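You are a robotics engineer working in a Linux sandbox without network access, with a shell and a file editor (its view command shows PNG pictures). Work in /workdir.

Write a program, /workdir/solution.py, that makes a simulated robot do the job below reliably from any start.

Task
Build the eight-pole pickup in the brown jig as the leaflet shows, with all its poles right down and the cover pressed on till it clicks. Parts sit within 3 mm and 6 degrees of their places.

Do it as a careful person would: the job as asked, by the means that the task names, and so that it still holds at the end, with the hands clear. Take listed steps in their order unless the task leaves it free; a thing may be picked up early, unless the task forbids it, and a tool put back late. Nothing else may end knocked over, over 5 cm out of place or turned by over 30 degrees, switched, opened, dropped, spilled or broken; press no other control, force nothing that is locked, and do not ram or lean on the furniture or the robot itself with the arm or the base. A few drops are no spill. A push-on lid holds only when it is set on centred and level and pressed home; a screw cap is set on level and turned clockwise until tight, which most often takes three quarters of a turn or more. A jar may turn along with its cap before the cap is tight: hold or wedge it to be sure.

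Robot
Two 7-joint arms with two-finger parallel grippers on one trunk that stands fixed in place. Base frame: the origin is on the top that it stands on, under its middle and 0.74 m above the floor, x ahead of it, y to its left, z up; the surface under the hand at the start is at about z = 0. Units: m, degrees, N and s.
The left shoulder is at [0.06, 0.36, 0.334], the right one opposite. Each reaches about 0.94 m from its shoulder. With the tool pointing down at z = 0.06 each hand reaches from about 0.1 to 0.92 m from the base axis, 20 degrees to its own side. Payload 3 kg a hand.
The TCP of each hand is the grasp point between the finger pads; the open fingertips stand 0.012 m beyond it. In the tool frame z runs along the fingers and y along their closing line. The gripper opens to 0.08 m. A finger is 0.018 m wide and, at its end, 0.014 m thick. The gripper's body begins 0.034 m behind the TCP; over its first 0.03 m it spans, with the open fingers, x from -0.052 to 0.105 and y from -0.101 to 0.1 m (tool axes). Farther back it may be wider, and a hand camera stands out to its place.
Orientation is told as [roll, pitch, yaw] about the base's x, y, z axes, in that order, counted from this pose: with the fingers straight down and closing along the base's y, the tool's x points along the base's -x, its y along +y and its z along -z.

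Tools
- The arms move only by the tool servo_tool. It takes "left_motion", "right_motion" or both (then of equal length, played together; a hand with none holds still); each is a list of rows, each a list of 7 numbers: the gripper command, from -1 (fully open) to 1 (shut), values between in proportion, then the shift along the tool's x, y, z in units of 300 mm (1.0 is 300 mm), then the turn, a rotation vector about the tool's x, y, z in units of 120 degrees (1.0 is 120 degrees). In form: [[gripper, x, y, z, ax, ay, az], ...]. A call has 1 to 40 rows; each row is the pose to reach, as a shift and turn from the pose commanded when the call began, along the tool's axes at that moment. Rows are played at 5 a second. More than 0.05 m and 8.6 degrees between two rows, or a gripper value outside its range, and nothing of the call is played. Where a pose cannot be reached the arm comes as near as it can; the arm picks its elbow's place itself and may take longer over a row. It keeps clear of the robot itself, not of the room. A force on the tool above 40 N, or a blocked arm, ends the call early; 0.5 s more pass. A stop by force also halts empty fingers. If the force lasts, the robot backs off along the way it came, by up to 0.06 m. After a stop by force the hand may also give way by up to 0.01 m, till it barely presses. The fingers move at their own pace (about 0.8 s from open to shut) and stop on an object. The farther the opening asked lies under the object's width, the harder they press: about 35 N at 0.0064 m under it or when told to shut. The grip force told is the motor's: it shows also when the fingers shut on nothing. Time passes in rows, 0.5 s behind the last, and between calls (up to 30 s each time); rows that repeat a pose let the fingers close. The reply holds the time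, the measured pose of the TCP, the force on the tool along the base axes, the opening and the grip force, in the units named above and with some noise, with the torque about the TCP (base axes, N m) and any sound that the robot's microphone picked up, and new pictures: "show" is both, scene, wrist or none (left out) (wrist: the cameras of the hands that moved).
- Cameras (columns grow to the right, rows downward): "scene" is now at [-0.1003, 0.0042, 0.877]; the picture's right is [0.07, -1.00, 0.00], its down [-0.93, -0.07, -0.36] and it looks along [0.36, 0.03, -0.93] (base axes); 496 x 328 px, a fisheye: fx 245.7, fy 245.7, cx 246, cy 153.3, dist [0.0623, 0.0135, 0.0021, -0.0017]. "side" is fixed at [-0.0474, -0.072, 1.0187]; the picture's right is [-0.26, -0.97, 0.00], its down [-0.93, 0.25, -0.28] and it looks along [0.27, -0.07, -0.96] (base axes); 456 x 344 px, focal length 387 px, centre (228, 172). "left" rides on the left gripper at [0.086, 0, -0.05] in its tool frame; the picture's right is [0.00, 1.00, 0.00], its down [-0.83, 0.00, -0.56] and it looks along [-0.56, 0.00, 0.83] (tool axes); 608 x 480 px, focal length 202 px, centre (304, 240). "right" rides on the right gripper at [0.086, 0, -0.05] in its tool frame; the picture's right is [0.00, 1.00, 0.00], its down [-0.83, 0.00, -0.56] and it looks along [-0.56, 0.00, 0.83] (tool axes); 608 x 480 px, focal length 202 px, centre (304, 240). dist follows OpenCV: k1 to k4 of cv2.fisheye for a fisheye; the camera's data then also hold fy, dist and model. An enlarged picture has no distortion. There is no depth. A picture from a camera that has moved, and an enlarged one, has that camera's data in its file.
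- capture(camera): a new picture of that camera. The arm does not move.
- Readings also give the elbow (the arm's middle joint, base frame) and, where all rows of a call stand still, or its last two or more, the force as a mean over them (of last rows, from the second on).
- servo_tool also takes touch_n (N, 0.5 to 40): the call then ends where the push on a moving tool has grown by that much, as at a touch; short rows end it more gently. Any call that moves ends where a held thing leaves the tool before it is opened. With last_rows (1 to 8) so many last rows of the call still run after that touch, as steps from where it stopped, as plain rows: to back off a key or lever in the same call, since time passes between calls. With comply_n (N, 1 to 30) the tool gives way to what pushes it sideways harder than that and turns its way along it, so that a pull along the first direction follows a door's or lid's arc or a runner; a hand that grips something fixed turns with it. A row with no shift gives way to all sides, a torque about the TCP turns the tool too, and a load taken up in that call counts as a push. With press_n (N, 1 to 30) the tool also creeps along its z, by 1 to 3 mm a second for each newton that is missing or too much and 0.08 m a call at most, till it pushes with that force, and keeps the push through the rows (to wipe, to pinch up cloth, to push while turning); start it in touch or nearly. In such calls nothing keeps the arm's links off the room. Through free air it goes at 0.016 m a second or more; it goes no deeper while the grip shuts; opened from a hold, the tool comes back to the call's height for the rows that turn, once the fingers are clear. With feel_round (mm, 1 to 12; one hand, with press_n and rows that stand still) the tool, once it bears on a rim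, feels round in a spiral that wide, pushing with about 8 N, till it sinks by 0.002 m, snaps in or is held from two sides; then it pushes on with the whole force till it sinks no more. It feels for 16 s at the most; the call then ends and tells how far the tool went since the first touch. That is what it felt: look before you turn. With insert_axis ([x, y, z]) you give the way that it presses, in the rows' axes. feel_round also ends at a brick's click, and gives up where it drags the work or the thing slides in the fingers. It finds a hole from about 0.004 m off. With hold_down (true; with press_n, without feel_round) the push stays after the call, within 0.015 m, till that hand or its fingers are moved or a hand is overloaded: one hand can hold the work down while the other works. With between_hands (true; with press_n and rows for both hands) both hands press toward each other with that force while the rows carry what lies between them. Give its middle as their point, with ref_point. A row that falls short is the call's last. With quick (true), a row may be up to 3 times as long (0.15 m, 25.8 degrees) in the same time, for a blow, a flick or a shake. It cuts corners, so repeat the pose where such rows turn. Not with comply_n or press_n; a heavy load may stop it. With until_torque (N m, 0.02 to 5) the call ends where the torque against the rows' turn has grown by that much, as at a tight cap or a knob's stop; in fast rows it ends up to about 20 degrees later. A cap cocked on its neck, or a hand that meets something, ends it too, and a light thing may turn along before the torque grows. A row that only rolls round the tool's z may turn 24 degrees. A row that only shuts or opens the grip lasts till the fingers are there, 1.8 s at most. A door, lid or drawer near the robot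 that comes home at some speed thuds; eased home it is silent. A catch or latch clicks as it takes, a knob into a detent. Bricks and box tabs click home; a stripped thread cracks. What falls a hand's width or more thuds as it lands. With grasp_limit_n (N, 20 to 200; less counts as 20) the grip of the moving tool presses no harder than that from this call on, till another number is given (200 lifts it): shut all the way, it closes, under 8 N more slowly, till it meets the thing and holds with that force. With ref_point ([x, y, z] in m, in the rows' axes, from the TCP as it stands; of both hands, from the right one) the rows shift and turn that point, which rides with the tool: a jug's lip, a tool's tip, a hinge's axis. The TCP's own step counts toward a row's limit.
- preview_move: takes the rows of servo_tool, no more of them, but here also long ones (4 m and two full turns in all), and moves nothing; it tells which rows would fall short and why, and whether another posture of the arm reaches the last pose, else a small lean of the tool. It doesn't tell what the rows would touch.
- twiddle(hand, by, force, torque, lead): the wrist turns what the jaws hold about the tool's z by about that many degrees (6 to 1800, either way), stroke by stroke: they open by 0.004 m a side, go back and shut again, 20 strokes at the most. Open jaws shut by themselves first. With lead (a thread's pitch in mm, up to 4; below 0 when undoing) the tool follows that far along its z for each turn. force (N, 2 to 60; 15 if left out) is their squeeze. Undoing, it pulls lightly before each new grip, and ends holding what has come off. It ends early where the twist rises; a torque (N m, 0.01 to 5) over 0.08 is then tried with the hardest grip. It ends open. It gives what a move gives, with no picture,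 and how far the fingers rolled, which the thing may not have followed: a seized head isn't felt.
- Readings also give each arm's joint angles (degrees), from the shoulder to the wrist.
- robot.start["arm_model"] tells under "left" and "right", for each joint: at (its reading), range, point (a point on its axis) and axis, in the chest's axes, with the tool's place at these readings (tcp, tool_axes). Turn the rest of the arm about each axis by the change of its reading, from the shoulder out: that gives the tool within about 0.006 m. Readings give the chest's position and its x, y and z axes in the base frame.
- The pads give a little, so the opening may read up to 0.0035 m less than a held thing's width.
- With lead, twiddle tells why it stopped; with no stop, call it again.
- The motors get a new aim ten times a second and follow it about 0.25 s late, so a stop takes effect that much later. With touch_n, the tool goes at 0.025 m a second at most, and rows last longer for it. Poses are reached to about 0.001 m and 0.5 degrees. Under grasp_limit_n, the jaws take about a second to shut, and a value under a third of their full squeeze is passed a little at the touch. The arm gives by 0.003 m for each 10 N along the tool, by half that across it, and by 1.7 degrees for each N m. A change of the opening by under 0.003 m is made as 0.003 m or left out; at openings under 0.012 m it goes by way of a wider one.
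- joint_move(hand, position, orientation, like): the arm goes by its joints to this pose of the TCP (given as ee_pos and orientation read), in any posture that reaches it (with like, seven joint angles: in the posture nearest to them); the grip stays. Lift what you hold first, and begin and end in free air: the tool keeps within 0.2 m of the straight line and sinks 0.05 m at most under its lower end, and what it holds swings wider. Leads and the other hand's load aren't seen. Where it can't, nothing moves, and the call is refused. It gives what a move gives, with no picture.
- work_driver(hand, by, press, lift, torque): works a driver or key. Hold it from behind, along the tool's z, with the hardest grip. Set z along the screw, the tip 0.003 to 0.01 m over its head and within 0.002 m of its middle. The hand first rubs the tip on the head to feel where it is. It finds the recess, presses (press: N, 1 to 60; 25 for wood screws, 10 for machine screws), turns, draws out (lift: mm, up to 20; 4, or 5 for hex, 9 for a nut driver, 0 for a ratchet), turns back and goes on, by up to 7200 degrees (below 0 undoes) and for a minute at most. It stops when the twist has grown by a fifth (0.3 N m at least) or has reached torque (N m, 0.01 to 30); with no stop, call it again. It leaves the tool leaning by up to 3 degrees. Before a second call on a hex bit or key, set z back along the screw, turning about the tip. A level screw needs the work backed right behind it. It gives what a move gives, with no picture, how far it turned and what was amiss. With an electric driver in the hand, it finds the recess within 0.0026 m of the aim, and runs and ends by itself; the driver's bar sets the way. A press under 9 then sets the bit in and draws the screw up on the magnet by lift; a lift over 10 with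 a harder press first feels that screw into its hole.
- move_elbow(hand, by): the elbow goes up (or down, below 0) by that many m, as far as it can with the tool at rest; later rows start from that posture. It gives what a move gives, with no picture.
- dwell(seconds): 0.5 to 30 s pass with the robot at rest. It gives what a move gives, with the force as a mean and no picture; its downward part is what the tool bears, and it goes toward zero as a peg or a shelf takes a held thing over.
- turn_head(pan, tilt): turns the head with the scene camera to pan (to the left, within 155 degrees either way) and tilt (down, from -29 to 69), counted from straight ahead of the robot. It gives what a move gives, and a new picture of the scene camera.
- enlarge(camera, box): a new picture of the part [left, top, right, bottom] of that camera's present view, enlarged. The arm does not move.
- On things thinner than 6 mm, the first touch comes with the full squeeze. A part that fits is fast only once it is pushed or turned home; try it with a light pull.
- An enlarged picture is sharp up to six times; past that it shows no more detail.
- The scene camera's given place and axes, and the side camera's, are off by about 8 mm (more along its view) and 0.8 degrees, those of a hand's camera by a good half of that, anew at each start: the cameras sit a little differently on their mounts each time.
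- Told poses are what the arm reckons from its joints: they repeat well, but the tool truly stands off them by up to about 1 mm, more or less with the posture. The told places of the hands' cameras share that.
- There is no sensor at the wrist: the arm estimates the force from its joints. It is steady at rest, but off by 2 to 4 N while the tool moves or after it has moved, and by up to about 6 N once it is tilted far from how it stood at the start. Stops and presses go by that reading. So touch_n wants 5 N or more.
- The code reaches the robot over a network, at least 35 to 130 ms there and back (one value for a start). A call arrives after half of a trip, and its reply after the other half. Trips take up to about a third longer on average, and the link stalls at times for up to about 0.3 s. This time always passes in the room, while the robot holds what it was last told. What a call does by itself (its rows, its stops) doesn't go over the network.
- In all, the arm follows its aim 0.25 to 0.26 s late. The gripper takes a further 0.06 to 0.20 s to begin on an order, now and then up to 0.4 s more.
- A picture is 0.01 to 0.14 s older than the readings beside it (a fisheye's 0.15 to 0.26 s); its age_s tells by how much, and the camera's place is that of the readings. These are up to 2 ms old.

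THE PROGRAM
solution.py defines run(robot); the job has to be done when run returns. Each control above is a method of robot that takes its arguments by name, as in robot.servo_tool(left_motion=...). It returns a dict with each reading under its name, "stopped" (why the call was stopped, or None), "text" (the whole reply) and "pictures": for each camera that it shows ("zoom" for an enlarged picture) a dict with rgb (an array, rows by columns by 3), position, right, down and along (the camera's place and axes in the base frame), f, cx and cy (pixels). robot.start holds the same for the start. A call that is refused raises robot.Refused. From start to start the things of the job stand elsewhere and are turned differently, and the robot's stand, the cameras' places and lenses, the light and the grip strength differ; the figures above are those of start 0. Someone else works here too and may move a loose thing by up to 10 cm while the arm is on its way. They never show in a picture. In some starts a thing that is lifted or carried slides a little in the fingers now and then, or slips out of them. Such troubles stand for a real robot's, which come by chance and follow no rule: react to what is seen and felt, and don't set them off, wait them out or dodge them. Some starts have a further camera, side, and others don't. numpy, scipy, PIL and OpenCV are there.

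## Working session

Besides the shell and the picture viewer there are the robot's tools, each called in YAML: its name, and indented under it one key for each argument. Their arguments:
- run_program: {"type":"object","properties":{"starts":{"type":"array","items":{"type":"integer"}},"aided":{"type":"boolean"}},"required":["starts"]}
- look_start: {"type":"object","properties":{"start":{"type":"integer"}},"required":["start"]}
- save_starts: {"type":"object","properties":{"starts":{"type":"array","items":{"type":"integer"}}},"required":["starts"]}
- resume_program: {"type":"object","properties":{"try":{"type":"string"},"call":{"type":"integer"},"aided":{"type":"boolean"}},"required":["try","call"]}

Start 0 reads:
clock: 0.0
left_ee_pos: [0.6082, -0.033, 0.3222]
left_orientation: [0.0, 0.0, 0.0]
left_contact_force: [0.0, 0.0, 0.0]
left_torque: [0.0, 0.0, 0.0]
left_grip_width: 0.08
left_finger_force: 0.1
left_joint angles: [31.3, 23.0, 5.2, 88.6, -2.1, 68.6, 36.9]
left_elbow: [0.2259, 0.25, 0.5931]
right_ee_pos: [0.3674, -0.5507, 0.2486]
right_orientation: [0.0, 0.0, 0.0]
right_contact_force: [0.0, 0.0, 0.0]
right_torque: [0.0, 0.0, 0.0]
right_grip_width: 0.08
right_finger_force: 0.1
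right_joint angles: [-36.1, -26.2, 4.5, 158.6, 2.7, 47.6, -33.9]
right_elbow: [0.0111, -0.3159, 0.6539]
chest position: [0.0001, 0.0001, 0.3339]
chest axes: [[1.0, 0.0, 0.0], [0.0, 1.0, 0.0], [0.0, 0.0, 1.0]]
head pan, tilt: [4.1, 68.8]
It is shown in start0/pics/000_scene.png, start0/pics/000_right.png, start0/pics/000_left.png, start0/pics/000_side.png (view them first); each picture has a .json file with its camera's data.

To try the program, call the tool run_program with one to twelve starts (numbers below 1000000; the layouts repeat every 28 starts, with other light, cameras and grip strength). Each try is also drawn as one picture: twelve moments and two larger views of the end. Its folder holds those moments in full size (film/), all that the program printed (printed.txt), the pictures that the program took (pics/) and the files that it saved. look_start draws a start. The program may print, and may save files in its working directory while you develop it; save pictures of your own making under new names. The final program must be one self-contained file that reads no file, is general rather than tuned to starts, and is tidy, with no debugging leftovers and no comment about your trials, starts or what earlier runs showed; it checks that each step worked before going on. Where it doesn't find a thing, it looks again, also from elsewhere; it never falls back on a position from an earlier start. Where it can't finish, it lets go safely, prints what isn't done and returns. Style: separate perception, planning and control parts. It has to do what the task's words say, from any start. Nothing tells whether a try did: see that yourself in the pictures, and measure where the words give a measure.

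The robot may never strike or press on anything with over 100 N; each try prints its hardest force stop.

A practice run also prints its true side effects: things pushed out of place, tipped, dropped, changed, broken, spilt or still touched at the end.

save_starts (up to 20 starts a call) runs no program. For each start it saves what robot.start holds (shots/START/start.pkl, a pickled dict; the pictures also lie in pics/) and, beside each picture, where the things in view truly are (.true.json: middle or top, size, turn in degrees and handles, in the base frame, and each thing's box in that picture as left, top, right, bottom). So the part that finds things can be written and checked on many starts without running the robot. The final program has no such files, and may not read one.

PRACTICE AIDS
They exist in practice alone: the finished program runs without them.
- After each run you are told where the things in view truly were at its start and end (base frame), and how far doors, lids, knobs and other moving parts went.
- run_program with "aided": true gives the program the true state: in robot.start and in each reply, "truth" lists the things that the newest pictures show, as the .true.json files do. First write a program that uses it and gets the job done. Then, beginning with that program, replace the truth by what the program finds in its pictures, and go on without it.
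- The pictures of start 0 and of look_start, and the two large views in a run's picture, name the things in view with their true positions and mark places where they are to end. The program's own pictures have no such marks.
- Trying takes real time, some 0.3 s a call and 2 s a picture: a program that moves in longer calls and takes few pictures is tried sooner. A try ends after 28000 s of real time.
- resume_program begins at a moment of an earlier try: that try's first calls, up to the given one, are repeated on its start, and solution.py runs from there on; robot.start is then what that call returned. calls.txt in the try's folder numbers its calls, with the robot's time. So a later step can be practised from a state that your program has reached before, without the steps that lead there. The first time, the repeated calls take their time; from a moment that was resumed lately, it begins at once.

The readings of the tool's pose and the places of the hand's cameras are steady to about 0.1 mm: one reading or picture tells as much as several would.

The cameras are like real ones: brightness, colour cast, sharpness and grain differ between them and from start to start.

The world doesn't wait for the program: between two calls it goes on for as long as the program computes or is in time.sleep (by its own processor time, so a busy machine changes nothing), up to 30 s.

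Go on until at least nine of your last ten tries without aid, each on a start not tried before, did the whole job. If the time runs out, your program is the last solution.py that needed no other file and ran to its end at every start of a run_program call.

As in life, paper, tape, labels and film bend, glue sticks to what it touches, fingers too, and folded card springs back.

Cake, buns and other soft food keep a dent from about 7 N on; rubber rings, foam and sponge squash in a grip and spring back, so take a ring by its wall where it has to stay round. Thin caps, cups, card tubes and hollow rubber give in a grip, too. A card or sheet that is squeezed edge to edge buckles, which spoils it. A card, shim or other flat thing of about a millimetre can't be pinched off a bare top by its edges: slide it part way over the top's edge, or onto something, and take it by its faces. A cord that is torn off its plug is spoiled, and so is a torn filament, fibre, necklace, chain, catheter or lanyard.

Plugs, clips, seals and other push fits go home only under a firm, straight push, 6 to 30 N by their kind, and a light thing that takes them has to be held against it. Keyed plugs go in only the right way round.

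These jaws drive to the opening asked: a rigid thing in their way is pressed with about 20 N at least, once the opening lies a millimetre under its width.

```bash
cd /workdir; ls -laR . | head -60; nproc; free -g; python3 -c "import cv2, scipy, numpy; print(cv2.__version__, scipy.__version__, numpy.__version__)"
```

```text
.:
total 16
drwxr-xr-x  4 agent agent 4096 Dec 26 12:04 .
drwxr-xr-x 22 root  root  4096 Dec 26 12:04 ..
drwxr-xr-x  2 agent agent 4096 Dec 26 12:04 pics
drwxr-xr-x  3 agent agent 4096 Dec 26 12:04 start0

./pics:
total 8
drwxr-xr-x 2 agent agent 4096 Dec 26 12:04 .
drwxr-xr-x 4 agent agent 4096 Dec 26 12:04 ..

./start0:
total 12
drwxr-xr-x 3 agent agent 4096 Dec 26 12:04 .
drwxr-xr-x 4 agent agent 4096 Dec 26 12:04 ..
drwxr-xr-x 2 agent agent 4096 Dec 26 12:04 pics

./start0/pics:
total 1388
drwxr-xr-x 2 agent agent   4096 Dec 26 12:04 .
drwxr-xr-x 3 agent agent   4096 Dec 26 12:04 ..
-rw-r--r-- 1 agent agent    198 Jan  1  1970 000_left.json
-rw-r--r-- 1 agent agent 436957 Jan  1  1970 000_left.png
-rw-r--r-- 1 agent agent    194 Jan  1  1970 000_right.json
-rw-r--r-- 1 agent agent 431272 Jan  1  1970 000_right.png
-rw-r--r-- 1 agent agent    273 Jan  1  1970 000_scene.json
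-rw-r--r-- 1 agent agent 257549 Jan  1  1970 000_scene.png
-rw-r--r-- 1 agent agent    198 Jan  1  1970 000_side.json
-rw-r--r-- 1 agent agent 264171 Jan  1  1970 000_side.png
2
               total        used        free      shared  buff/cache   available
Mem:               3           0           3           0           0           3
Swap:              0           0           0
4.12.0 1.16.1 2.3.5
```

View /workdir/start0/pics/000_scene.png

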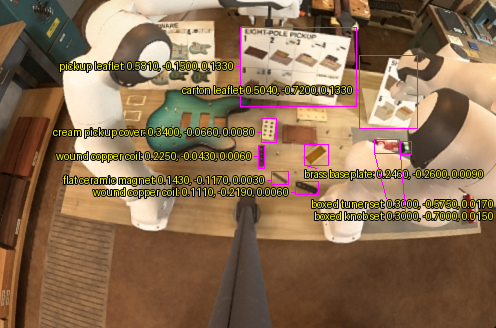

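View /workdir/start0/pics/000_right.png

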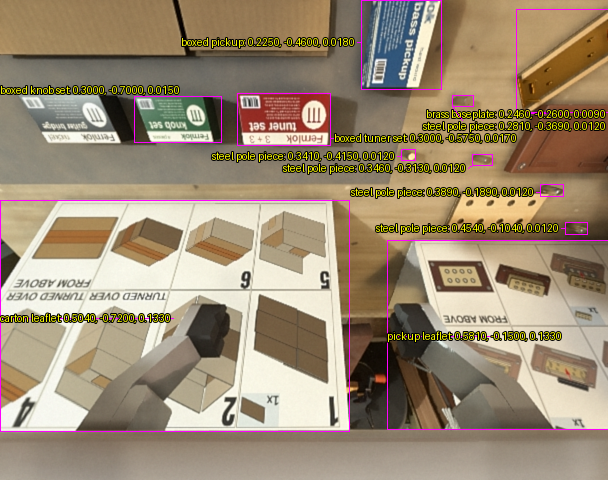

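View /workdir/start0/pics/000_left.png

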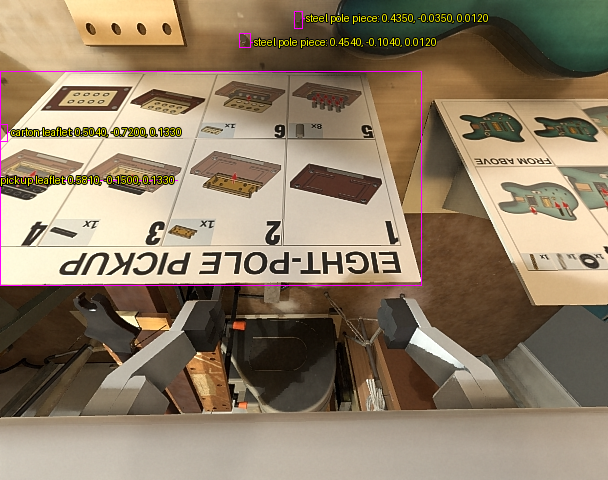

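View /workdir/start0/pics/000_side.png

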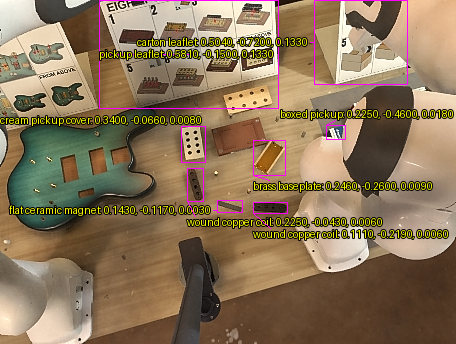

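save_starts:
  starts: [0,1,2,3,4,5,6,7,8,9,10,11,12,13,14,15,16,17,18,19]

```text
shots/0: start.pkl, pics/000_scene.true.json, pics/000_right.true.json, pics/000_left.true.json, pics/000_side.true.json
shots/1: start.pkl, pics/000_scene.true.json, pics/000_right.true.json, pics/000_left.true.json, pics/000_side.true.json
shots/2: start.pkl, pics/000_scene.true.json, pics/000_right.true.json, pics/000_left.true.json, pics/000_side.true.json
shots/3: start.pkl, pics/000_scene.true.json, pics/000_right.true.json, pics/000_left.true.json, pics/000_side.true.json
shots/4: start.pkl, pics/000_scene.true.json, pics/000_right.true.json, pics/000_left.true.json, pics/000_side.true.json
shots/5: start.pkl, pics/000_scene.true.json, pics/000_right.true.json, pics/000_left.true.json, pics/000_side.true.json
shots/6: start.pkl, pics/000_scene.true.json, pics/000_right.true.json, pics/000_left.true.json, pics/000_side.true.json
shots/7: start.pkl, pics/000_scene.true.json, pics/000_right.true.json, pics/000_left.true.json, pics/000_side.true.json
shots/8: start.pkl, pics/000_scene.true.json, pics/000_right.true.json, pics/000_left.true.json, pics/000_side.true.json
shots/9: start.pkl, pics/000_scene.true.json, pics/000_right.true.json, pics/000_left.true.json, pics/000_side.true.json
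shots/10: start.pkl, pics/000_scene.true.json, pics/000_right.true.json, pics/000_left.true.json, pics/000_side.true.json
shots/11: start.pkl, pics/000_scene.true.json, pics/000_right.true.json, pics/000_left.true.json, pics/000_side.true.json
shots/12: start.pkl, pics/000_scene.true.json, pics/000_right.true.json, pics/000_left.true.json, pics/000_side.true.json
shots/13: start.pkl, pics/000_scene.true.json, pics/000_right.true.json, pics/000_left.true.json, pics/000_side.true.json
shots/14: start.pkl, pics/000_scene.true.json, pics/000_right.true.json, pics/000_left.true.json, pics/000_side.true.json
shots/15: start.pkl, pics/000_scene.true.json, pics/000_right.true.json, pics/000_left.true.json, pics/000_side.true.json
shots/16: start.pkl, pics/000_scene.true.json, pics/000_right.true.json, pics/000_left.true.json, pics/000_side.true.json
shots/17: start.pkl, pics/000_scene.true.json, pics/000_right.true.json, pics/000_left.true.json, pics/000_side.true.json
shots/18: start.pkl, pics/000_scene.true.json, pics/000_right.true.json, pics/000_left.true.json, pics/000_side.true.json
shots/19: start.pkl, pics/000_scene.true.json, pics/000_right.true.json, pics/000_left.true.json, pics/000_side.true.json
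```

```bash
cd /workdir; cat start0/pics/*.json; ls -R shots | head -40; cat shots/0/pics/*.true.json | head -150
```

```text
{"position": [0.5218, -0.0319, 0.3734], "right": [-0.0002, 1.0, -0.0011], "down": [0.8267, 0.0008, 0.5627], "along": [0.5627, -0.0009, -0.8267], "f": 202.0, "cx": 304.0, "cy": 240.0, "age_s": 0.026}{"position": [0.2804, -0.5501, 0.2992], "right": [0.0, 1.0, -0.0005], "down": [0.8264, 0.0003, 0.5632], "along": [0.5632, -0.0004, -0.8264], "f": 202.0, "cx": 304.0, "cy": 240.0, "age_s": 0.026}{"position": [-0.1003, 0.0042, 0.877], "right": [0.0711, -0.9975, 0.0], "down": [-0.9297, -0.0663, -0.3624], "along": [0.3614, 0.0258, -0.932], "f": 245.7, "cx": 246.0, "cy": 153.3, "fy": 245.7, "dist": [0.0623, 0.0135, 0.0021, -0.0017], "model": "fisheye", "age_s": 0.224}{"position": [-0.0474, -0.072, 1.0187], "right": [-0.2601, -0.9656, 0.0], "down": [-0.9283, 0.25, -0.2752], "along": [0.2657, -0.0716, -0.9614], "f": 387.4, "cx": 228.0, "cy": 172.0, "age_s": 0.018}shots:
0
1
10
11
12
13
14
15
16
17
18
19
2
3
4
5
6
7
8
9

shots/0:
pics
start.pkl

shots/0/pics:
000_left.json
000_left.png
000_left.true.json
000_right.json
000_right.png
000_right.true.json
000_scene.json
000_scene.png
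000_scene.true.json
000_side.json
000_side.png
000_side.true.json

{"time_s": 0.0, "things": [{"name": "brass baseplate", "centre": [0.246, -0.26, 0.009], "size": [0.09, 0.047, 0.018], "yaw": 130.0, "tilt": 0, "foot_top_z": [0.0, 0.018]}, {"name": "flat ceramic magnet", "centre": [0.143, -0.117, 0.003], "size": [0.066, 0.012, 0.006], "yaw": -122.0, "tilt": 0, "foot_top_z": [0.0, 0.006]}, {"name": "wound copper coil", "centre": [0.225, -0.043, 0.006], "size": [0.089, 0.022, 0.012], "yaw": 2.0, "tilt": 0, "foot_top_z": [0.0, 0.012]}, {"name": "wound copper coil", "centre": [0.111, -0.219, 0.006], "size": [0.089, 0.022, 0.012], "yaw": 71.0, "tilt": 0, "foot_top_z": [0.0, 0.012]}, {"name": "steel pole piece", "centre": [0.341, -0.415, 0.012], "size": [0.01, 0.01, 0.024], "yaw": -29.0, "tilt": 0, "foot_top_z": [0.0, 0.024]}, {"name": "steel pole piece", "centre": [0.435, -0.035, 0.012], "size": [0.01, 0.01, 0.024], "yaw": -109.0, "tilt": 0, "foot_top_z": [0.0, 0.024], "box": [294, 11, 302, 28]}, {"name": "steel pole piece", "centre": [0.454, -0.104, 0.012], "size": [0.01, 0.01, 0.024], "yaw": 95.0, "tilt": 0, "foot_top_z": [0.0, 0.024], "box": [239, 33, 250, 47]}, {"name": "steel pole piece", "centre": [0.281, -0.369, 0.012], "size": [0.01, 0.01, 0.024], "yaw": 123.0, "tilt": 0, "foot_top_z": [0.0, 0.024]}, {"name": "steel pole piece", "centre": [0.346, -0.313, 0.012], "size": [0.01, 0.01, 0.024], "yaw": 35.0, "tilt": 0, "foot_top_z": [0.0, 0.024]}, {"name": "steel pole piece", "centre": [0.389, -0.189, 0.012], "size": [0.01, 0.01, 0.024], "yaw": -40.0, "tilt": 0, "foot_top_z": [0.0, 0.024]}, {"name": "cream pickup cover", "centre": [0.34, -0.066, 0.008], "size": [0.094, 0.052, 0.016], "yaw": -6.0, "tilt": 0, "foot_top_z": [0.0, 0.016]}, {"name": "boxed tuner set", "centre":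 [0.3, -0.575, 0.017], "size": [0.1, 0.05, 0.034], "yaw": -90.0, "tilt": 0, "foot_top_z": [0.0, 0.034]}, {"name": "pickup leaflet", "centre": [0.581, -0.15, 0.133], "size": [0.42, 0.193, 0.265], "yaw": -90.0, "tilt": 0, "foot_top_z": [0.0, 0.265], "box": [0, 71, 421, 285]}, {"name": "carton leaflet", "centre": [0.504, -0.72, 0.133], "size": [0.42, 0.193, 0.265], "yaw": -90.0, "tilt": 0, "foot_top_z": [0.0, 0.265], "box": [0, 124, 7, 141]}, {"name": "boxed knob set", "centre": [0.3, -0.7, 0.015], "size": [0.075, 0.045, 0.03], "yaw": -90.0, "tilt": 0, "foot_top_z": [0.0, 0.03]}, {"name": "boxed pickup", "centre": [0.225, -0.46, 0.018], "size": [0.09, 0.052, 0.036], "yaw": 0.0, "tilt": 0, "foot_top_z": [0.0, 0.036]}]}{"time_s": 0.0, "things": [{"name": "brass baseplate", "centre": [0.246, -0.26, 0.009], "size": [0.09, 0.047, 0.018], "yaw": 130.0, "tilt": 0, "foot_top_z": [0.0, 0.018], "box": [516, 9, 608, 112]}, {"name": "flat ceramic magnet", "centre": [0.143, -0.117, 0.003], "size": [0.066, 0.012, 0.006], "yaw": -122.0, "tilt": 0, "foot_top_z": [0.0, 0.006]}, {"name": "wound copper coil", "centre": [0.225, -0.043, 0.006], "size": [0.089, 0.022, 0.012], "yaw": 2.0, "tilt": 0, "foot_top_z": [0.0, 0.012]}, {"name": "wound copper coil", "centre": [0.111, -0.219, 0.006], "size": [0.089, 0.022, 0.012], "yaw": 71.0, "tilt": 0, "foot_top_z": [0.0, 0.012]}, {"name": "steel pole piece", "centre": [0.341, -0.415, 0.012], "size": [0.01, 0.01, 0.024], "yaw": -29.0, "tilt": 0, "foot_top_z": [0.0, 0.024], "box": [401, 149, 415, 160]}, {"name": "steel pole piece", "centre": [0.435, -0.035, 0.012], "size": [0.01, 0.01, 0.024], "yaw": -109.0, "tilt": 0, "foot_top_z": [0.0, 0.024]}, {"name": "steel pole piece", "centre": [0.454, -0.104, 0.012], "size": [0.01, 0.01, 0.024], "yaw": 95.0, "tilt":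 0, "foot_top_z": [0.0, 0.024], "box": [565, 222, 587, 234]}, {"name": "steel pole piece", "centre": [0.281, -0.369, 0.012], "size": [0.01, 0.01, 0.024], "yaw": 123.0, "tilt": 0, "foot_top_z": [0.0, 0.024], "box": [452, 95, 473, 106]}, {"name": "steel pole piece", "centre": [0.346, -0.313, 0.012], "size": [0.01, 0.01, 0.024], "yaw": 35.0, "tilt": 0, "foot_top_z": [0.0, 0.024], "box": [472, 154, 492, 165]}, {"name": "steel pole piece", "centre": [0.389, -0.189, 0.012], "size": [0.01, 0.01, 0.024], "yaw": -40.0, "tilt": 0, "foot_top_z": [0.0, 0.024], "box": [540, 184, 563, 196]}, {"name": "cream pickup cover", "centre": [0.34, -0.066, 0.008], "size": [0.094, 0.052, 0.016], "yaw": -6.0, "tilt": 0, "foot_top_z": [0.0, 0.016]}, {"name": "boxed tuner set", "centre": [0.3, -0.575, 0.017], "size": [0.1, 0.05, 0.034], "yaw": -90.0, "tilt": 0, "foot_top_z": [0.0, 0.034], "box": [237, 93, 330, 145]}, {"name": "pickup leaflet", "centre": [0.581, -0.15, 0.133], "size": [0.42, 0.193, 0.265], "yaw": -90.0, "tilt": 0, "foot_top_z": [0.0, 0.265], "box": [387, 240, 608, 429]}, {"name": "carton leaflet", "centre": [0.504, -0.72, 0.133], "size": [0.42, 0.193, 0.265], "yaw": -90.0, "tilt": 0, "foot_top_z": [0.0, 0.265], "box": [0, 200, 349, 431]}, {"name": "boxed knob set", "centre": [0.3, -0.7, 0.015], "size": [0.075, 0.045, 0.03], "yaw": -90.0, "tilt": 0, "foot_top_z": [0.0, 0.03], "box": [134, 96, 221, 142]}, {"name": "boxed pickup", "centre": [0.225, -0.46, 0.018], "size": [0.09, 0.052, 0.036], "yaw": 0.0, "tilt": 0, "foot_top_z": [0.0, 0.036], "box": [361, 0, 441, 89]}]}{"time_s": 0.0, "things": [{"name": "brass baseplate", "centre": [0.246, -0.26, 0.009], "size": [0.09, 0.047, 0.018], "yaw": 130.0, "tilt": 0, "foot_top_z": [0.0, 0.018], "box": [304, 144, 328, 165]}, {"name": "flat ceramic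 magnet", "centre": [0.143, -0.117, 0.003], "size": [0.066, 0.012, 0.006], "yaw": -122.0, "tilt": 0, "foot_top_z": [0.0, 0.006], "box": [271, 171, 288, 184]}, {"name": "wound copper coil", "centre": [0.225, -0.043, 0.006], "size": [0.089, 0.022, 0.012], "yaw": 2.0, "tilt": 0, "foot_top_z": [0.0, 0.012], "box": [258, 145, 264, 168]}, {"name": "wound copper coil", "centre": [0.111, -0.219, 0.006], "size": [0.089, 0.022, 0.012], "yaw": 71.0, "tilt": 0, "foot_top_z": [0.0, 0.012], "box": [295, 181, 318, 194]}, {"name": "steel pole piece", "centre": [0.341, -0.415, 0.012], "size": [0.01, 0.01, 0.024], "yaw": -29.0, "tilt": 0, "foot_top_z": [0.0, 0.024]}, {"name": "steel pole piece", "centre": [0.435, -0.035, 0.012], "size": [0.01, 0.01, 0.024], "yaw": -109.0, "tilt": 0, "foot_top_z": [0.0, 0.024]}, {"name": "steel pole piece", "centre": [0.454, -0.104, 0.012], "size": [0.01, 0.01, 0.024], "yaw": 95.0, "tilt": 0, "foot_top_z": [0.0, 0.024]}, {"name": "steel pole piece", "centre": [0.281, -0.369, 0.012], "size": [0.01, 0.01, 0.024], "yaw": 123.0, "tilt": 0, "foot_top_z": [0.0, 0.024]}, {"name": "steel pole piece", "centre": [0.346, -0.313, 0.012], "size": [0.01, 0.01, 0.024], "yaw": 35.0, "tilt": 0, "foot_top_z": [0.0, 0.024]}, {"name": "steel pole piece", "centre": [0.389, -0.189, 0.012], "size": [0.01, 0.01, 0.024], "yaw": -40.0, "tilt": 0, "foot_top_z": [0.0, 0.024]}, {"name": "cream pickup cover", "centre": [0.34, -0.066, 0.008], "size": [0.094, 0.052, 0.016], "yaw": -6.0, "tilt": 0, "foot_top_z": [0.0, 0.016], "box": [261, 118, 276, 142]}, {"name": "boxed tuner set", "centre": [0.3, -0.575, 0.017], "size": [0.1, 0.05, 0.034], "yaw": -90.0, "tilt": 0, "foot_top_z": [0.0, 0.034], "box": [374, 139, 399, 153]}, {"name": "pickup leaflet", "centre": [0.581, -0.15, 0.133], "size":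 [0.42, 0.193, 0.265], "yaw": -90.0, "tilt": 0, "foot_top_z": [0.0, 0.265], "box": [240, 27, 356, 106]}, {"name": "carton leaflet", "centre": [0.504, -0.72, 0.133], "size": [0.42, 0.193, 0.265], "yaw": -90.0, "tilt": 0, "foot_top_z": [0.0, 0.265], "box": [359, 55, 417, 128]}, {"name": "boxed knob set", "centre": [0.3, -0.7, 0.015], "size": [0.075, 0.045, 0.03], "yaw": -90.0, "tilt": 0, "foot_top_z": [0.0, 0.03], "box": [400, 141, 411, 154]}, {"name": "boxed pickup", "centre": [0.225, -0.46, 0.018], "size": [0.09, 0.052, 0.036], "yaw": 0.0, "tilt": 0, "foot_top_z": [0.0, 0.036]}]}{"time_s": 0.0, "things": [{"name": "brass baseplate", "centre": [0.246, -0.26, 0.009], "size": [0.09, 0.047, 0.018], "yaw": 130.0, "tilt": 0, "foot_top_z": [0.0, 0.018], "box": [253, 140, 285, 175]}, {"name": "flat ceramic magnet", "centre": [0.143, -0.117, 0.003], "size": [0.066, 0.012, 0.006], "yaw": -122.0, "tilt": 0, "foot_top_z": [0.0, 0.006], "box": [217, 200, 242, 212]}, {"name": "wound copper coil", "centre": [0.225, -0.043, 0.006], "size": [0.089, 0.022, 0.012], "yaw": 2.0, "tilt": 0, "foot_top_z": [0.0, 0.012], "box": [187, 168, 203, 201]}, {"name": "wound copper coil", "centre": [0.111, -0.219, 0.006], "size": [0.089, 0.022, 0.012], "yaw": 71.0, "tilt": 0, "foot_top_z": [0.0, 0.012], "box": [253, 202, 287, 213]}, {"name": "steel pole piece", "centre": [0.341, -0.415, 0.012], "size": [0.01, 0.01, 0.024], "yaw": -29.0, "tilt": 0, "foot_top_z": [0.0, 0.024]}, {"name": "steel pole piece", "centre": [0.435, -0.035, 0.012], "size": [0.01, 0.01, 0.024], "yaw": -109.0, "tilt": 0, "foot_top_z": [0.0, 0.024]}, {"name": "steel pole piece", "centre": [0.454, -0.104, 0.012], "size": [0.01, 0.01, 0.024], "yaw": 95.0, "tilt": 0, "foot_top_z": [0.0, 0.024]}, {"name": "steel pole piece", "centre": [0.281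, -0.369, 0.012], "size": [0.01, 0.01, 0.024], "yaw": 123.0, "tilt": 0, "foot_top_z": [0.0, 0.024]}, {"name": "steel pole piece", "centre": [0.346, -0.313, 0.012], "size": [0.01, 0.01, 0.024], "yaw": 35.0, "tilt": 0, "foot_top_z": [0.0, 0.024]}, {"name": "steel pole piece", "centre": [0.389, -0.189, 0.012], "size": [0.01, 0.01, 0.024], "yaw": -40.0, "tilt": 0, "foot_top_z": [0.0, 0.024]}, {"name": "cream pickup cover", "centre": [0.34, -0.066, 0.008], "size": [0.094, 0.052, 0.016], "yaw": -6.0, "tilt": 0, "foot_top_z": [0.0, 0.016], "box": [181, 126, 205, 162]}, {"name": "boxed tuner set", "centre": [0.3, -0.575, 0.017], "size": [0.1, 0.05, 0.034], "yaw": -90.0, "tilt": 0, "foot_top_z": [0.0, 0.034]}, {"name": "pickup leaflet", "centre": [0.581, -0.15, 0.133], "size": [0.42, 0.193, 0.265], "yaw": -90.0, "tilt": 0, "foot_top_z": [0.0, 0.265], "box": [99, 0, 278, 108]}, {"name": "carton leaflet", "centre": [0.504, -0.72, 0.133], "size": [0.42, 0.193, 0.265], "yaw": -90.0, "tilt": 0, "foot_top_z": [0.0, 0.265], "box": [314, 0, 407, 84]}, {"name": "boxed knob set", "centre": [0.3, -0.7, 0.015], "size": [0.075, 0.045, 0.03], "yaw": -90.0, "tilt": 0, "foot_top_z": [0.0, 0.03]}, {"name": "boxed pickup", "centre": [0.225, -0.46, 0.018], "size": [0.09, 0.052, 0.036], "yaw": 0.0, "tilt": 0, "foot_top_z": [0.0, 0.036], "box": [326, 125, 345, 139]}]}
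```

```bash
cd /workdir; cat > /tmp/a.py <<'E'
import pickle, json, glob
d=pickle.load(open('shots/0/start.pkl','rb'))
for k,v in d.items():
    if k=='pictures':
        for c,p in v.items(): print(c,{a:(b.shape if hasattr(b,'shape') and b.ndim>1 else b) for a,b in p.items()})
    else: print(k,repr(v))
for s in range(20):
    t=json.load(open(f'shots/{s}/pics/000_scene.true.json'))
    d=pickle.load(open(f'shots/{s}/start.pkl','rb'))
    print('---',s,list(d['pictures']),d['left_ee_pos'],d['right_ee_pos'],d['chest position'],d['head pan, tilt'], d['pictures']['scene']['position'])
    print('; '.join(f"{x['name'].split()[-1]} {x['centre']} {x['yaw']}" for x in t['things']))
E
python3 /tmp/a.py
```

```text
stopped None
text 'clock: 0.0\nleft_ee_pos: [0.6082, -0.033, 0.3222]\nleft_orientation: [0.0, 0.0, 0.0]\nleft_contact_force: [0.0, 0.0, 0.0]\nleft_torque: [0.0, 0.0, 0.0]\nleft_grip_width: 0.08\nleft_finger_force: 0.1\nleft_joint angles: [31.3, 23.0, 5.2, 88.6, -2.1, 68.6, 36.9]\nleft_elbow: [0.2259, 0.25, 0.5931]\nright_ee_pos: [0.3674, -0.5507, 0.2486]\nright_orientation: [0.0, 0.0, 0.0]\nright_contact_force: [0.0, 0.0, 0.0]\nright_torque: [0.0, 0.0, 0.0]\nright_grip_width: 0.08\nright_finger_force: 0.1\nright_joint angles: [-36.1, -26.2, 4.5, 158.6, 2.7, 47.6, -33.9]\nright_elbow: [0.0111, -0.3159, 0.6539]\nchest position: [0.0001, 0.0001, 0.3339]\nchest axes: [[1.0, 0.0, 0.0], [0.0, 1.0, 0.0], [0.0, 0.0, 1.0]]\nhead pan, tilt: [4.1, 68.8]'
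clock 0.0
left_ee_pos [0.6082, -0.033, 0.3222]
left_orientation [0.0, 0.0, 0.0]
left_contact_force [0.0, 0.0, 0.0]
left_torque [0.0, 0.0, 0.0]
left_grip_width 0.08
left_finger_force 0.1
left_joint angles [31.3, 23.0, 5.2, 88.6, -2.1, 68.6, 36.9]
left_elbow [0.2259, 0.25, 0.5931]
right_ee_pos [0.3674, -0.5507, 0.2486]
right_orientation [0.0, 0.0, 0.0]
right_contact_force [0.0, 0.0, 0.0]
right_torque [0.0, 0.0, 0.0]
right_grip_width 0.08
right_finger_force 0.1
right_joint angles [-36.1, -26.2, 4.5, 158.6, 2.7, 47.6, -33.9]
right_elbow [0.0111, -0.3159, 0.6539]
chest position [0.0001, 0.0001, 0.3339]
chest axes [[1.0, 0.0, 0.0], [0.0, 1.0, 0.0], [0.0, 0.0, 1.0]]
head pan, tilt [4.1, 68.8]
scene {'position': array([-0.1003,  0.0042,  0.877 ]), 'right': array([ 0.0711, -0.9975,  0.    ]), 'down': array([-0.9297, -0.0663, -0.3624]), 'along': array([ 0.3614,  0.0258, -0.932 ]), 'f': 245.7, 'cx': 246.0, 'cy': 153.3, 'fy': 245.7, 'dist': array([ 0.0623,  0.0135,  0.0021, -0.0017]), 'model': 'fisheye', 'age_s': 0.224, 'rgb': (328, 496, 3)}
right {'position': array([ 0.2804, -0.5501,  0.2992]), 'right': array([ 0.e+00,  1.e+00, -5.e-04]), 'down': array([8.264e-01, 3.000e-04, 5.632e-01]), 'along': array([ 5.632e-01, -4.000e-04, -8.264e-01]), 'f': 202.0, 'cx': 304.0, 'cy': 240.0, 'age_s': 0.026, 'rgb': (480, 608, 3)}
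left {'position': array([ 0.5218, -0.0319,  0.3734]), 'right': array([-2.0e-04,  1.0e+00, -1.1e-03]), 'down': array([8.267e-01, 8.000e-04, 5.627e-01]), 'along': array([ 0.5627, -0.0009, -0.8267]), 'f': 202.0, 'cx': 304.0, 'cy': 240.0, 'age_s': 0.026, 'rgb': (480, 608, 3)}
side {'position': array([-0.0474, -0.072 ,  1.0187]), 'right': array([-0.2601, -0.9656,  0.    ]), 'down': array([-0.9283,  0.25  , -0.2752]), 'along': array([ 0.2657, -0.0716, -0.9614]), 'f': 387.4, 'cx': 228.0, 'cy': 172.0, 'age_s': 0.018, 'rgb': (344, 456, 3)}
arm_model {'left': {'at': [31.29, 22.97, 5.23, 88.57, -2.15, 68.55, 36.91], 'range': [[-164.0, 164.0], [-99.0, 99.0], [-164.0, 164.0], [6.0, 174.0], [-164.0, 164.0], [-33.0, 179.0], [-209.0, 119.0]], 'point': [[0.06, 0.36, 0.0], [0.06, 0.36, 0.0], [0.1654, 0.296, 0.291], [0.2261, 0.2503, 0.2589], [0.5379, 0.02, 0.1953], [0.5379, 0.02, 0.1953], [0.6082, -0.0329, 0.0883]], 'axis': [[0.0, 0.0, -1.0], [0.5194, 0.8546, 0.0], [-0.3334, 0.2026, -0.9207], [0.5889, 0.8074, -0.0356], [-0.7443, 0.559, 0.3655], [0.6003, 0.7998, -0.0007], [0.0003, 0.0006, 1.0]], 'slides': [False, False, False, False, False, False, False], 'tcp': [0.6082, -0.0329, -0.0117], 'tool_axes': [[-1.0, -0.0003, 0.0003], [-0.0003, 1.0, -0.0006], [-0.0003, -0.0006, -1.0]]}, 'right': {'at': [-36.06, -26.23, 4.51, 158.62, 2.71, 47.56, -33.85], 'range': [[-164.0, 164.0], [-99.0, 99.0], [-164.0, 164.0], [6.0, 174.0], [-164.0, 164.0], [-33.0, 179.0], [-209.0, 119.0]], 'point': [[0.06, -0.36, 0.0], [0.06, -0.36, 0.0], [-0.0529, -0.2778, 0.2835], [0.0106, -0.316, 0.3198], [0.2943, -0.5015, 0.1216], [0.2943, -0.5015, 0.1216], [0.3675, -0.5505, 0.0146]], 'axis': [[0.0, 0.0, 1.0], [0.5886, 0.8084, 0.0], [-0.3573, 0.2602, 0.897], [0.5297, 0.8475, -0.0348], [0.6131, -0.4109, -0.6747], [0.5568, 0.8306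, 0.0001], [0.0001, 0.0, -1.0]], 'slides': [False, False, False, False, False, False, False], 'tcp': [0.3675, -0.5505, -0.0854], 'tool_axes': [[-1.0, -0.0002, -0.0001], [-0.0002, 1.0, 0.0], [0.0001, 0.0, -1.0]]}}
--- 0 ['scene', 'right', 'left', 'side'] [0.6082, -0.033, 0.3222] [0.3674, -0.5507, 0.2486] [0.0001, 0.0001, 0.3339] [4.1, 68.8] [-0.1003  0.0042  0.877 ]
baseplate [0.246, -0.26, 0.009] 130.0; magnet [0.143, -0.117, 0.003] -122.0; coil [0.225, -0.043, 0.006] 2.0; coil [0.111, -0.219, 0.006] 71.0; piece [0.341, -0.415, 0.012] -29.0; piece [0.435, -0.035, 0.012] -109.0; piece [0.454, -0.104, 0.012] 95.0; piece [0.281, -0.369, 0.012] 123.0; piece [0.346, -0.313, 0.012] 35.0; piece [0.389, -0.189, 0.012] -40.0; cover [0.34, -0.066, 0.008] -6.0; set [0.3, -0.575, 0.017] -90.0; leaflet [0.581, -0.15, 0.133] -90.0; leaflet [0.504, -0.72, 0.133] -90.0; set [0.3, -0.7, 0.015] -90.0; pickup [0.225, -0.46, 0.018] 0.0
--- 1 ['scene', 'right', 'left', 'side'] [0.5768, -0.0984, 0.3373] [0.4747, -0.4752, 0.3014] [0.0001, -0.0, 0.3341] [-19.0, 50.2] [-0.081  -0.0272  0.9008]
baseplate [0.159, -0.109, 0.009] -99.0; magnet [0.278, -0.283, 0.003] -4.0; coil [0.208, -0.312, 0.006] 83.0; coil [0.452, -0.091, 0.006] -78.0; piece [0.446, -0.021, 0.012] -106.0; piece [0.408, -0.404, 0.012] 10.0; piece [0.372, -0.166, 0.012] -8.0; piece [0.298, -0.382, 0.012] -10.0; piece [0.381, -0.195, 0.012] -68.0; piece [0.373, -0.234, 0.012] 77.0; cover [0.329, -0.071, 0.008] -120.0; leaflet [0.59, -0.14, 0.133] -91.0; leaflet [0.504, -0.72, 0.133] -90.0; set [0.3, -0.575, 0.017] -90.0; pickup [0.225, -0.46, 0.018] 0.0; set [0.3, -0.7, 0.015] -90.0
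--- 2 ['scene', 'right', 'left', 'side'] [0.5579, -0.044, 0.2762] [0.0691, -0.7797, 0.3026] [-0.0001, 0.0001, 0.3339] [-56.3, 65.2] [-0.1241 -0.0539  0.8812]Traceback (most recent call last):
  File "/tmp/a.py", line 11, in <module>
    print('; '.join(f"{x['name'].split()[-1]} {x['centre']} {x['yaw']}" for x in t['things']))
          ~~~~~~~~~^^^^^^^^^^^^^^^^^^^^^^^^^^^^^^^^^^^^^^^^^^^^^^^^^^^^^^^^^^^^^^^^^^^^^^^^^^
  File "/tmp/a.py", line 11, in <genexpr>
    print('; '.join(f"{x['name'].split()[-1]} {x['centre']} {x['yaw']}" for x in t['things']))
                                                             ~^^^^^^^
KeyError: 'yaw'
```

save_starts:
  starts: [20,21,22,23,24,25,26,27,28,29,30,31,32,33,34,35,36,37,38,39]

```text
shots/20: start.pkl, pics/000_scene.true.json, pics/000_right.true.json, pics/000_left.true.json, pics/000_side.true.json
shots/21: start.pkl, pics/000_scene.true.json, pics/000_right.true.json, pics/000_left.true.json, pics/000_side.true.json
shots/22: start.pkl, pics/000_scene.true.json, pics/000_right.true.json, pics/000_left.true.json, pics/000_side.true.json
shots/23: start.pkl, pics/000_scene.true.json, pics/000_right.true.json, pics/000_left.true.json, pics/000_side.true.json
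shots/24: start.pkl, pics/000_scene.true.json, pics/000_right.true.json, pics/000_left.true.json, pics/000_side.true.json
shots/25: start.pkl, pics/000_scene.true.json, pics/000_right.true.json, pics/000_left.true.json, pics/000_side.true.json
shots/26: start.pkl, pics/000_scene.true.json, pics/000_right.true.json, pics/000_left.true.json, pics/000_side.true.json
shots/27: start.pkl, pics/000_scene.true.json, pics/000_right.true.json, pics/000_left.true.json, pics/000_side.true.json
shots/28: start.pkl, pics/000_scene.true.json, pics/000_right.true.json, pics/000_left.true.json, pics/000_side.true.json
shots/29: start.pkl, pics/000_scene.true.json, pics/000_right.true.json, pics/000_left.true.json, pics/000_side.true.json
shots/30: start.pkl, pics/000_scene.true.json, pics/000_right.true.json, pics/000_left.true.json, pics/000_side.true.json
shots/31: start.pkl, pics/000_scene.true.json, pics/000_right.true.json, pics/000_left.true.json, pics/000_side.true.json
shots/32: start.pkl, pics/000_scene.true.json, pics/000_right.true.json, pics/000_left.true.json, pics/000_side.true.json
shots/33: start.pkl, pics/000_scene.true.json, pics/000_right.true.json, pics/000_left.true.json, pics/000_side.true.json
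shots/34: start.pkl, pics/000_scene.true.json, pics/000_right.true.json, pics/000_left.true.json, pics/000_side.true.json
shots/35: start.pkl, pics/000_scene.true.json, pics/000_right.true.json, pics/000_left.true.json, pics/000_side.true.json
shots/36: start.pkl, pics/000_scene.true.json, pics/000_right.true.json, pics/000_left.true.json, pics/000_side.true.json
shots/37: start.pkl, pics/000_scene.true.json, pics/000_right.true.json, pics/000_left.true.json, pics/000_side.true.json
shots/38: start.pkl, pics/000_scene.true.json, pics/000_right.true.json, pics/000_left.true.json, pics/000_side.true.json
shots/39: start.pkl, pics/000_scene.true.json, pics/000_right.true.json, pics/000_left.true.json, pics/000_side.true.json
```

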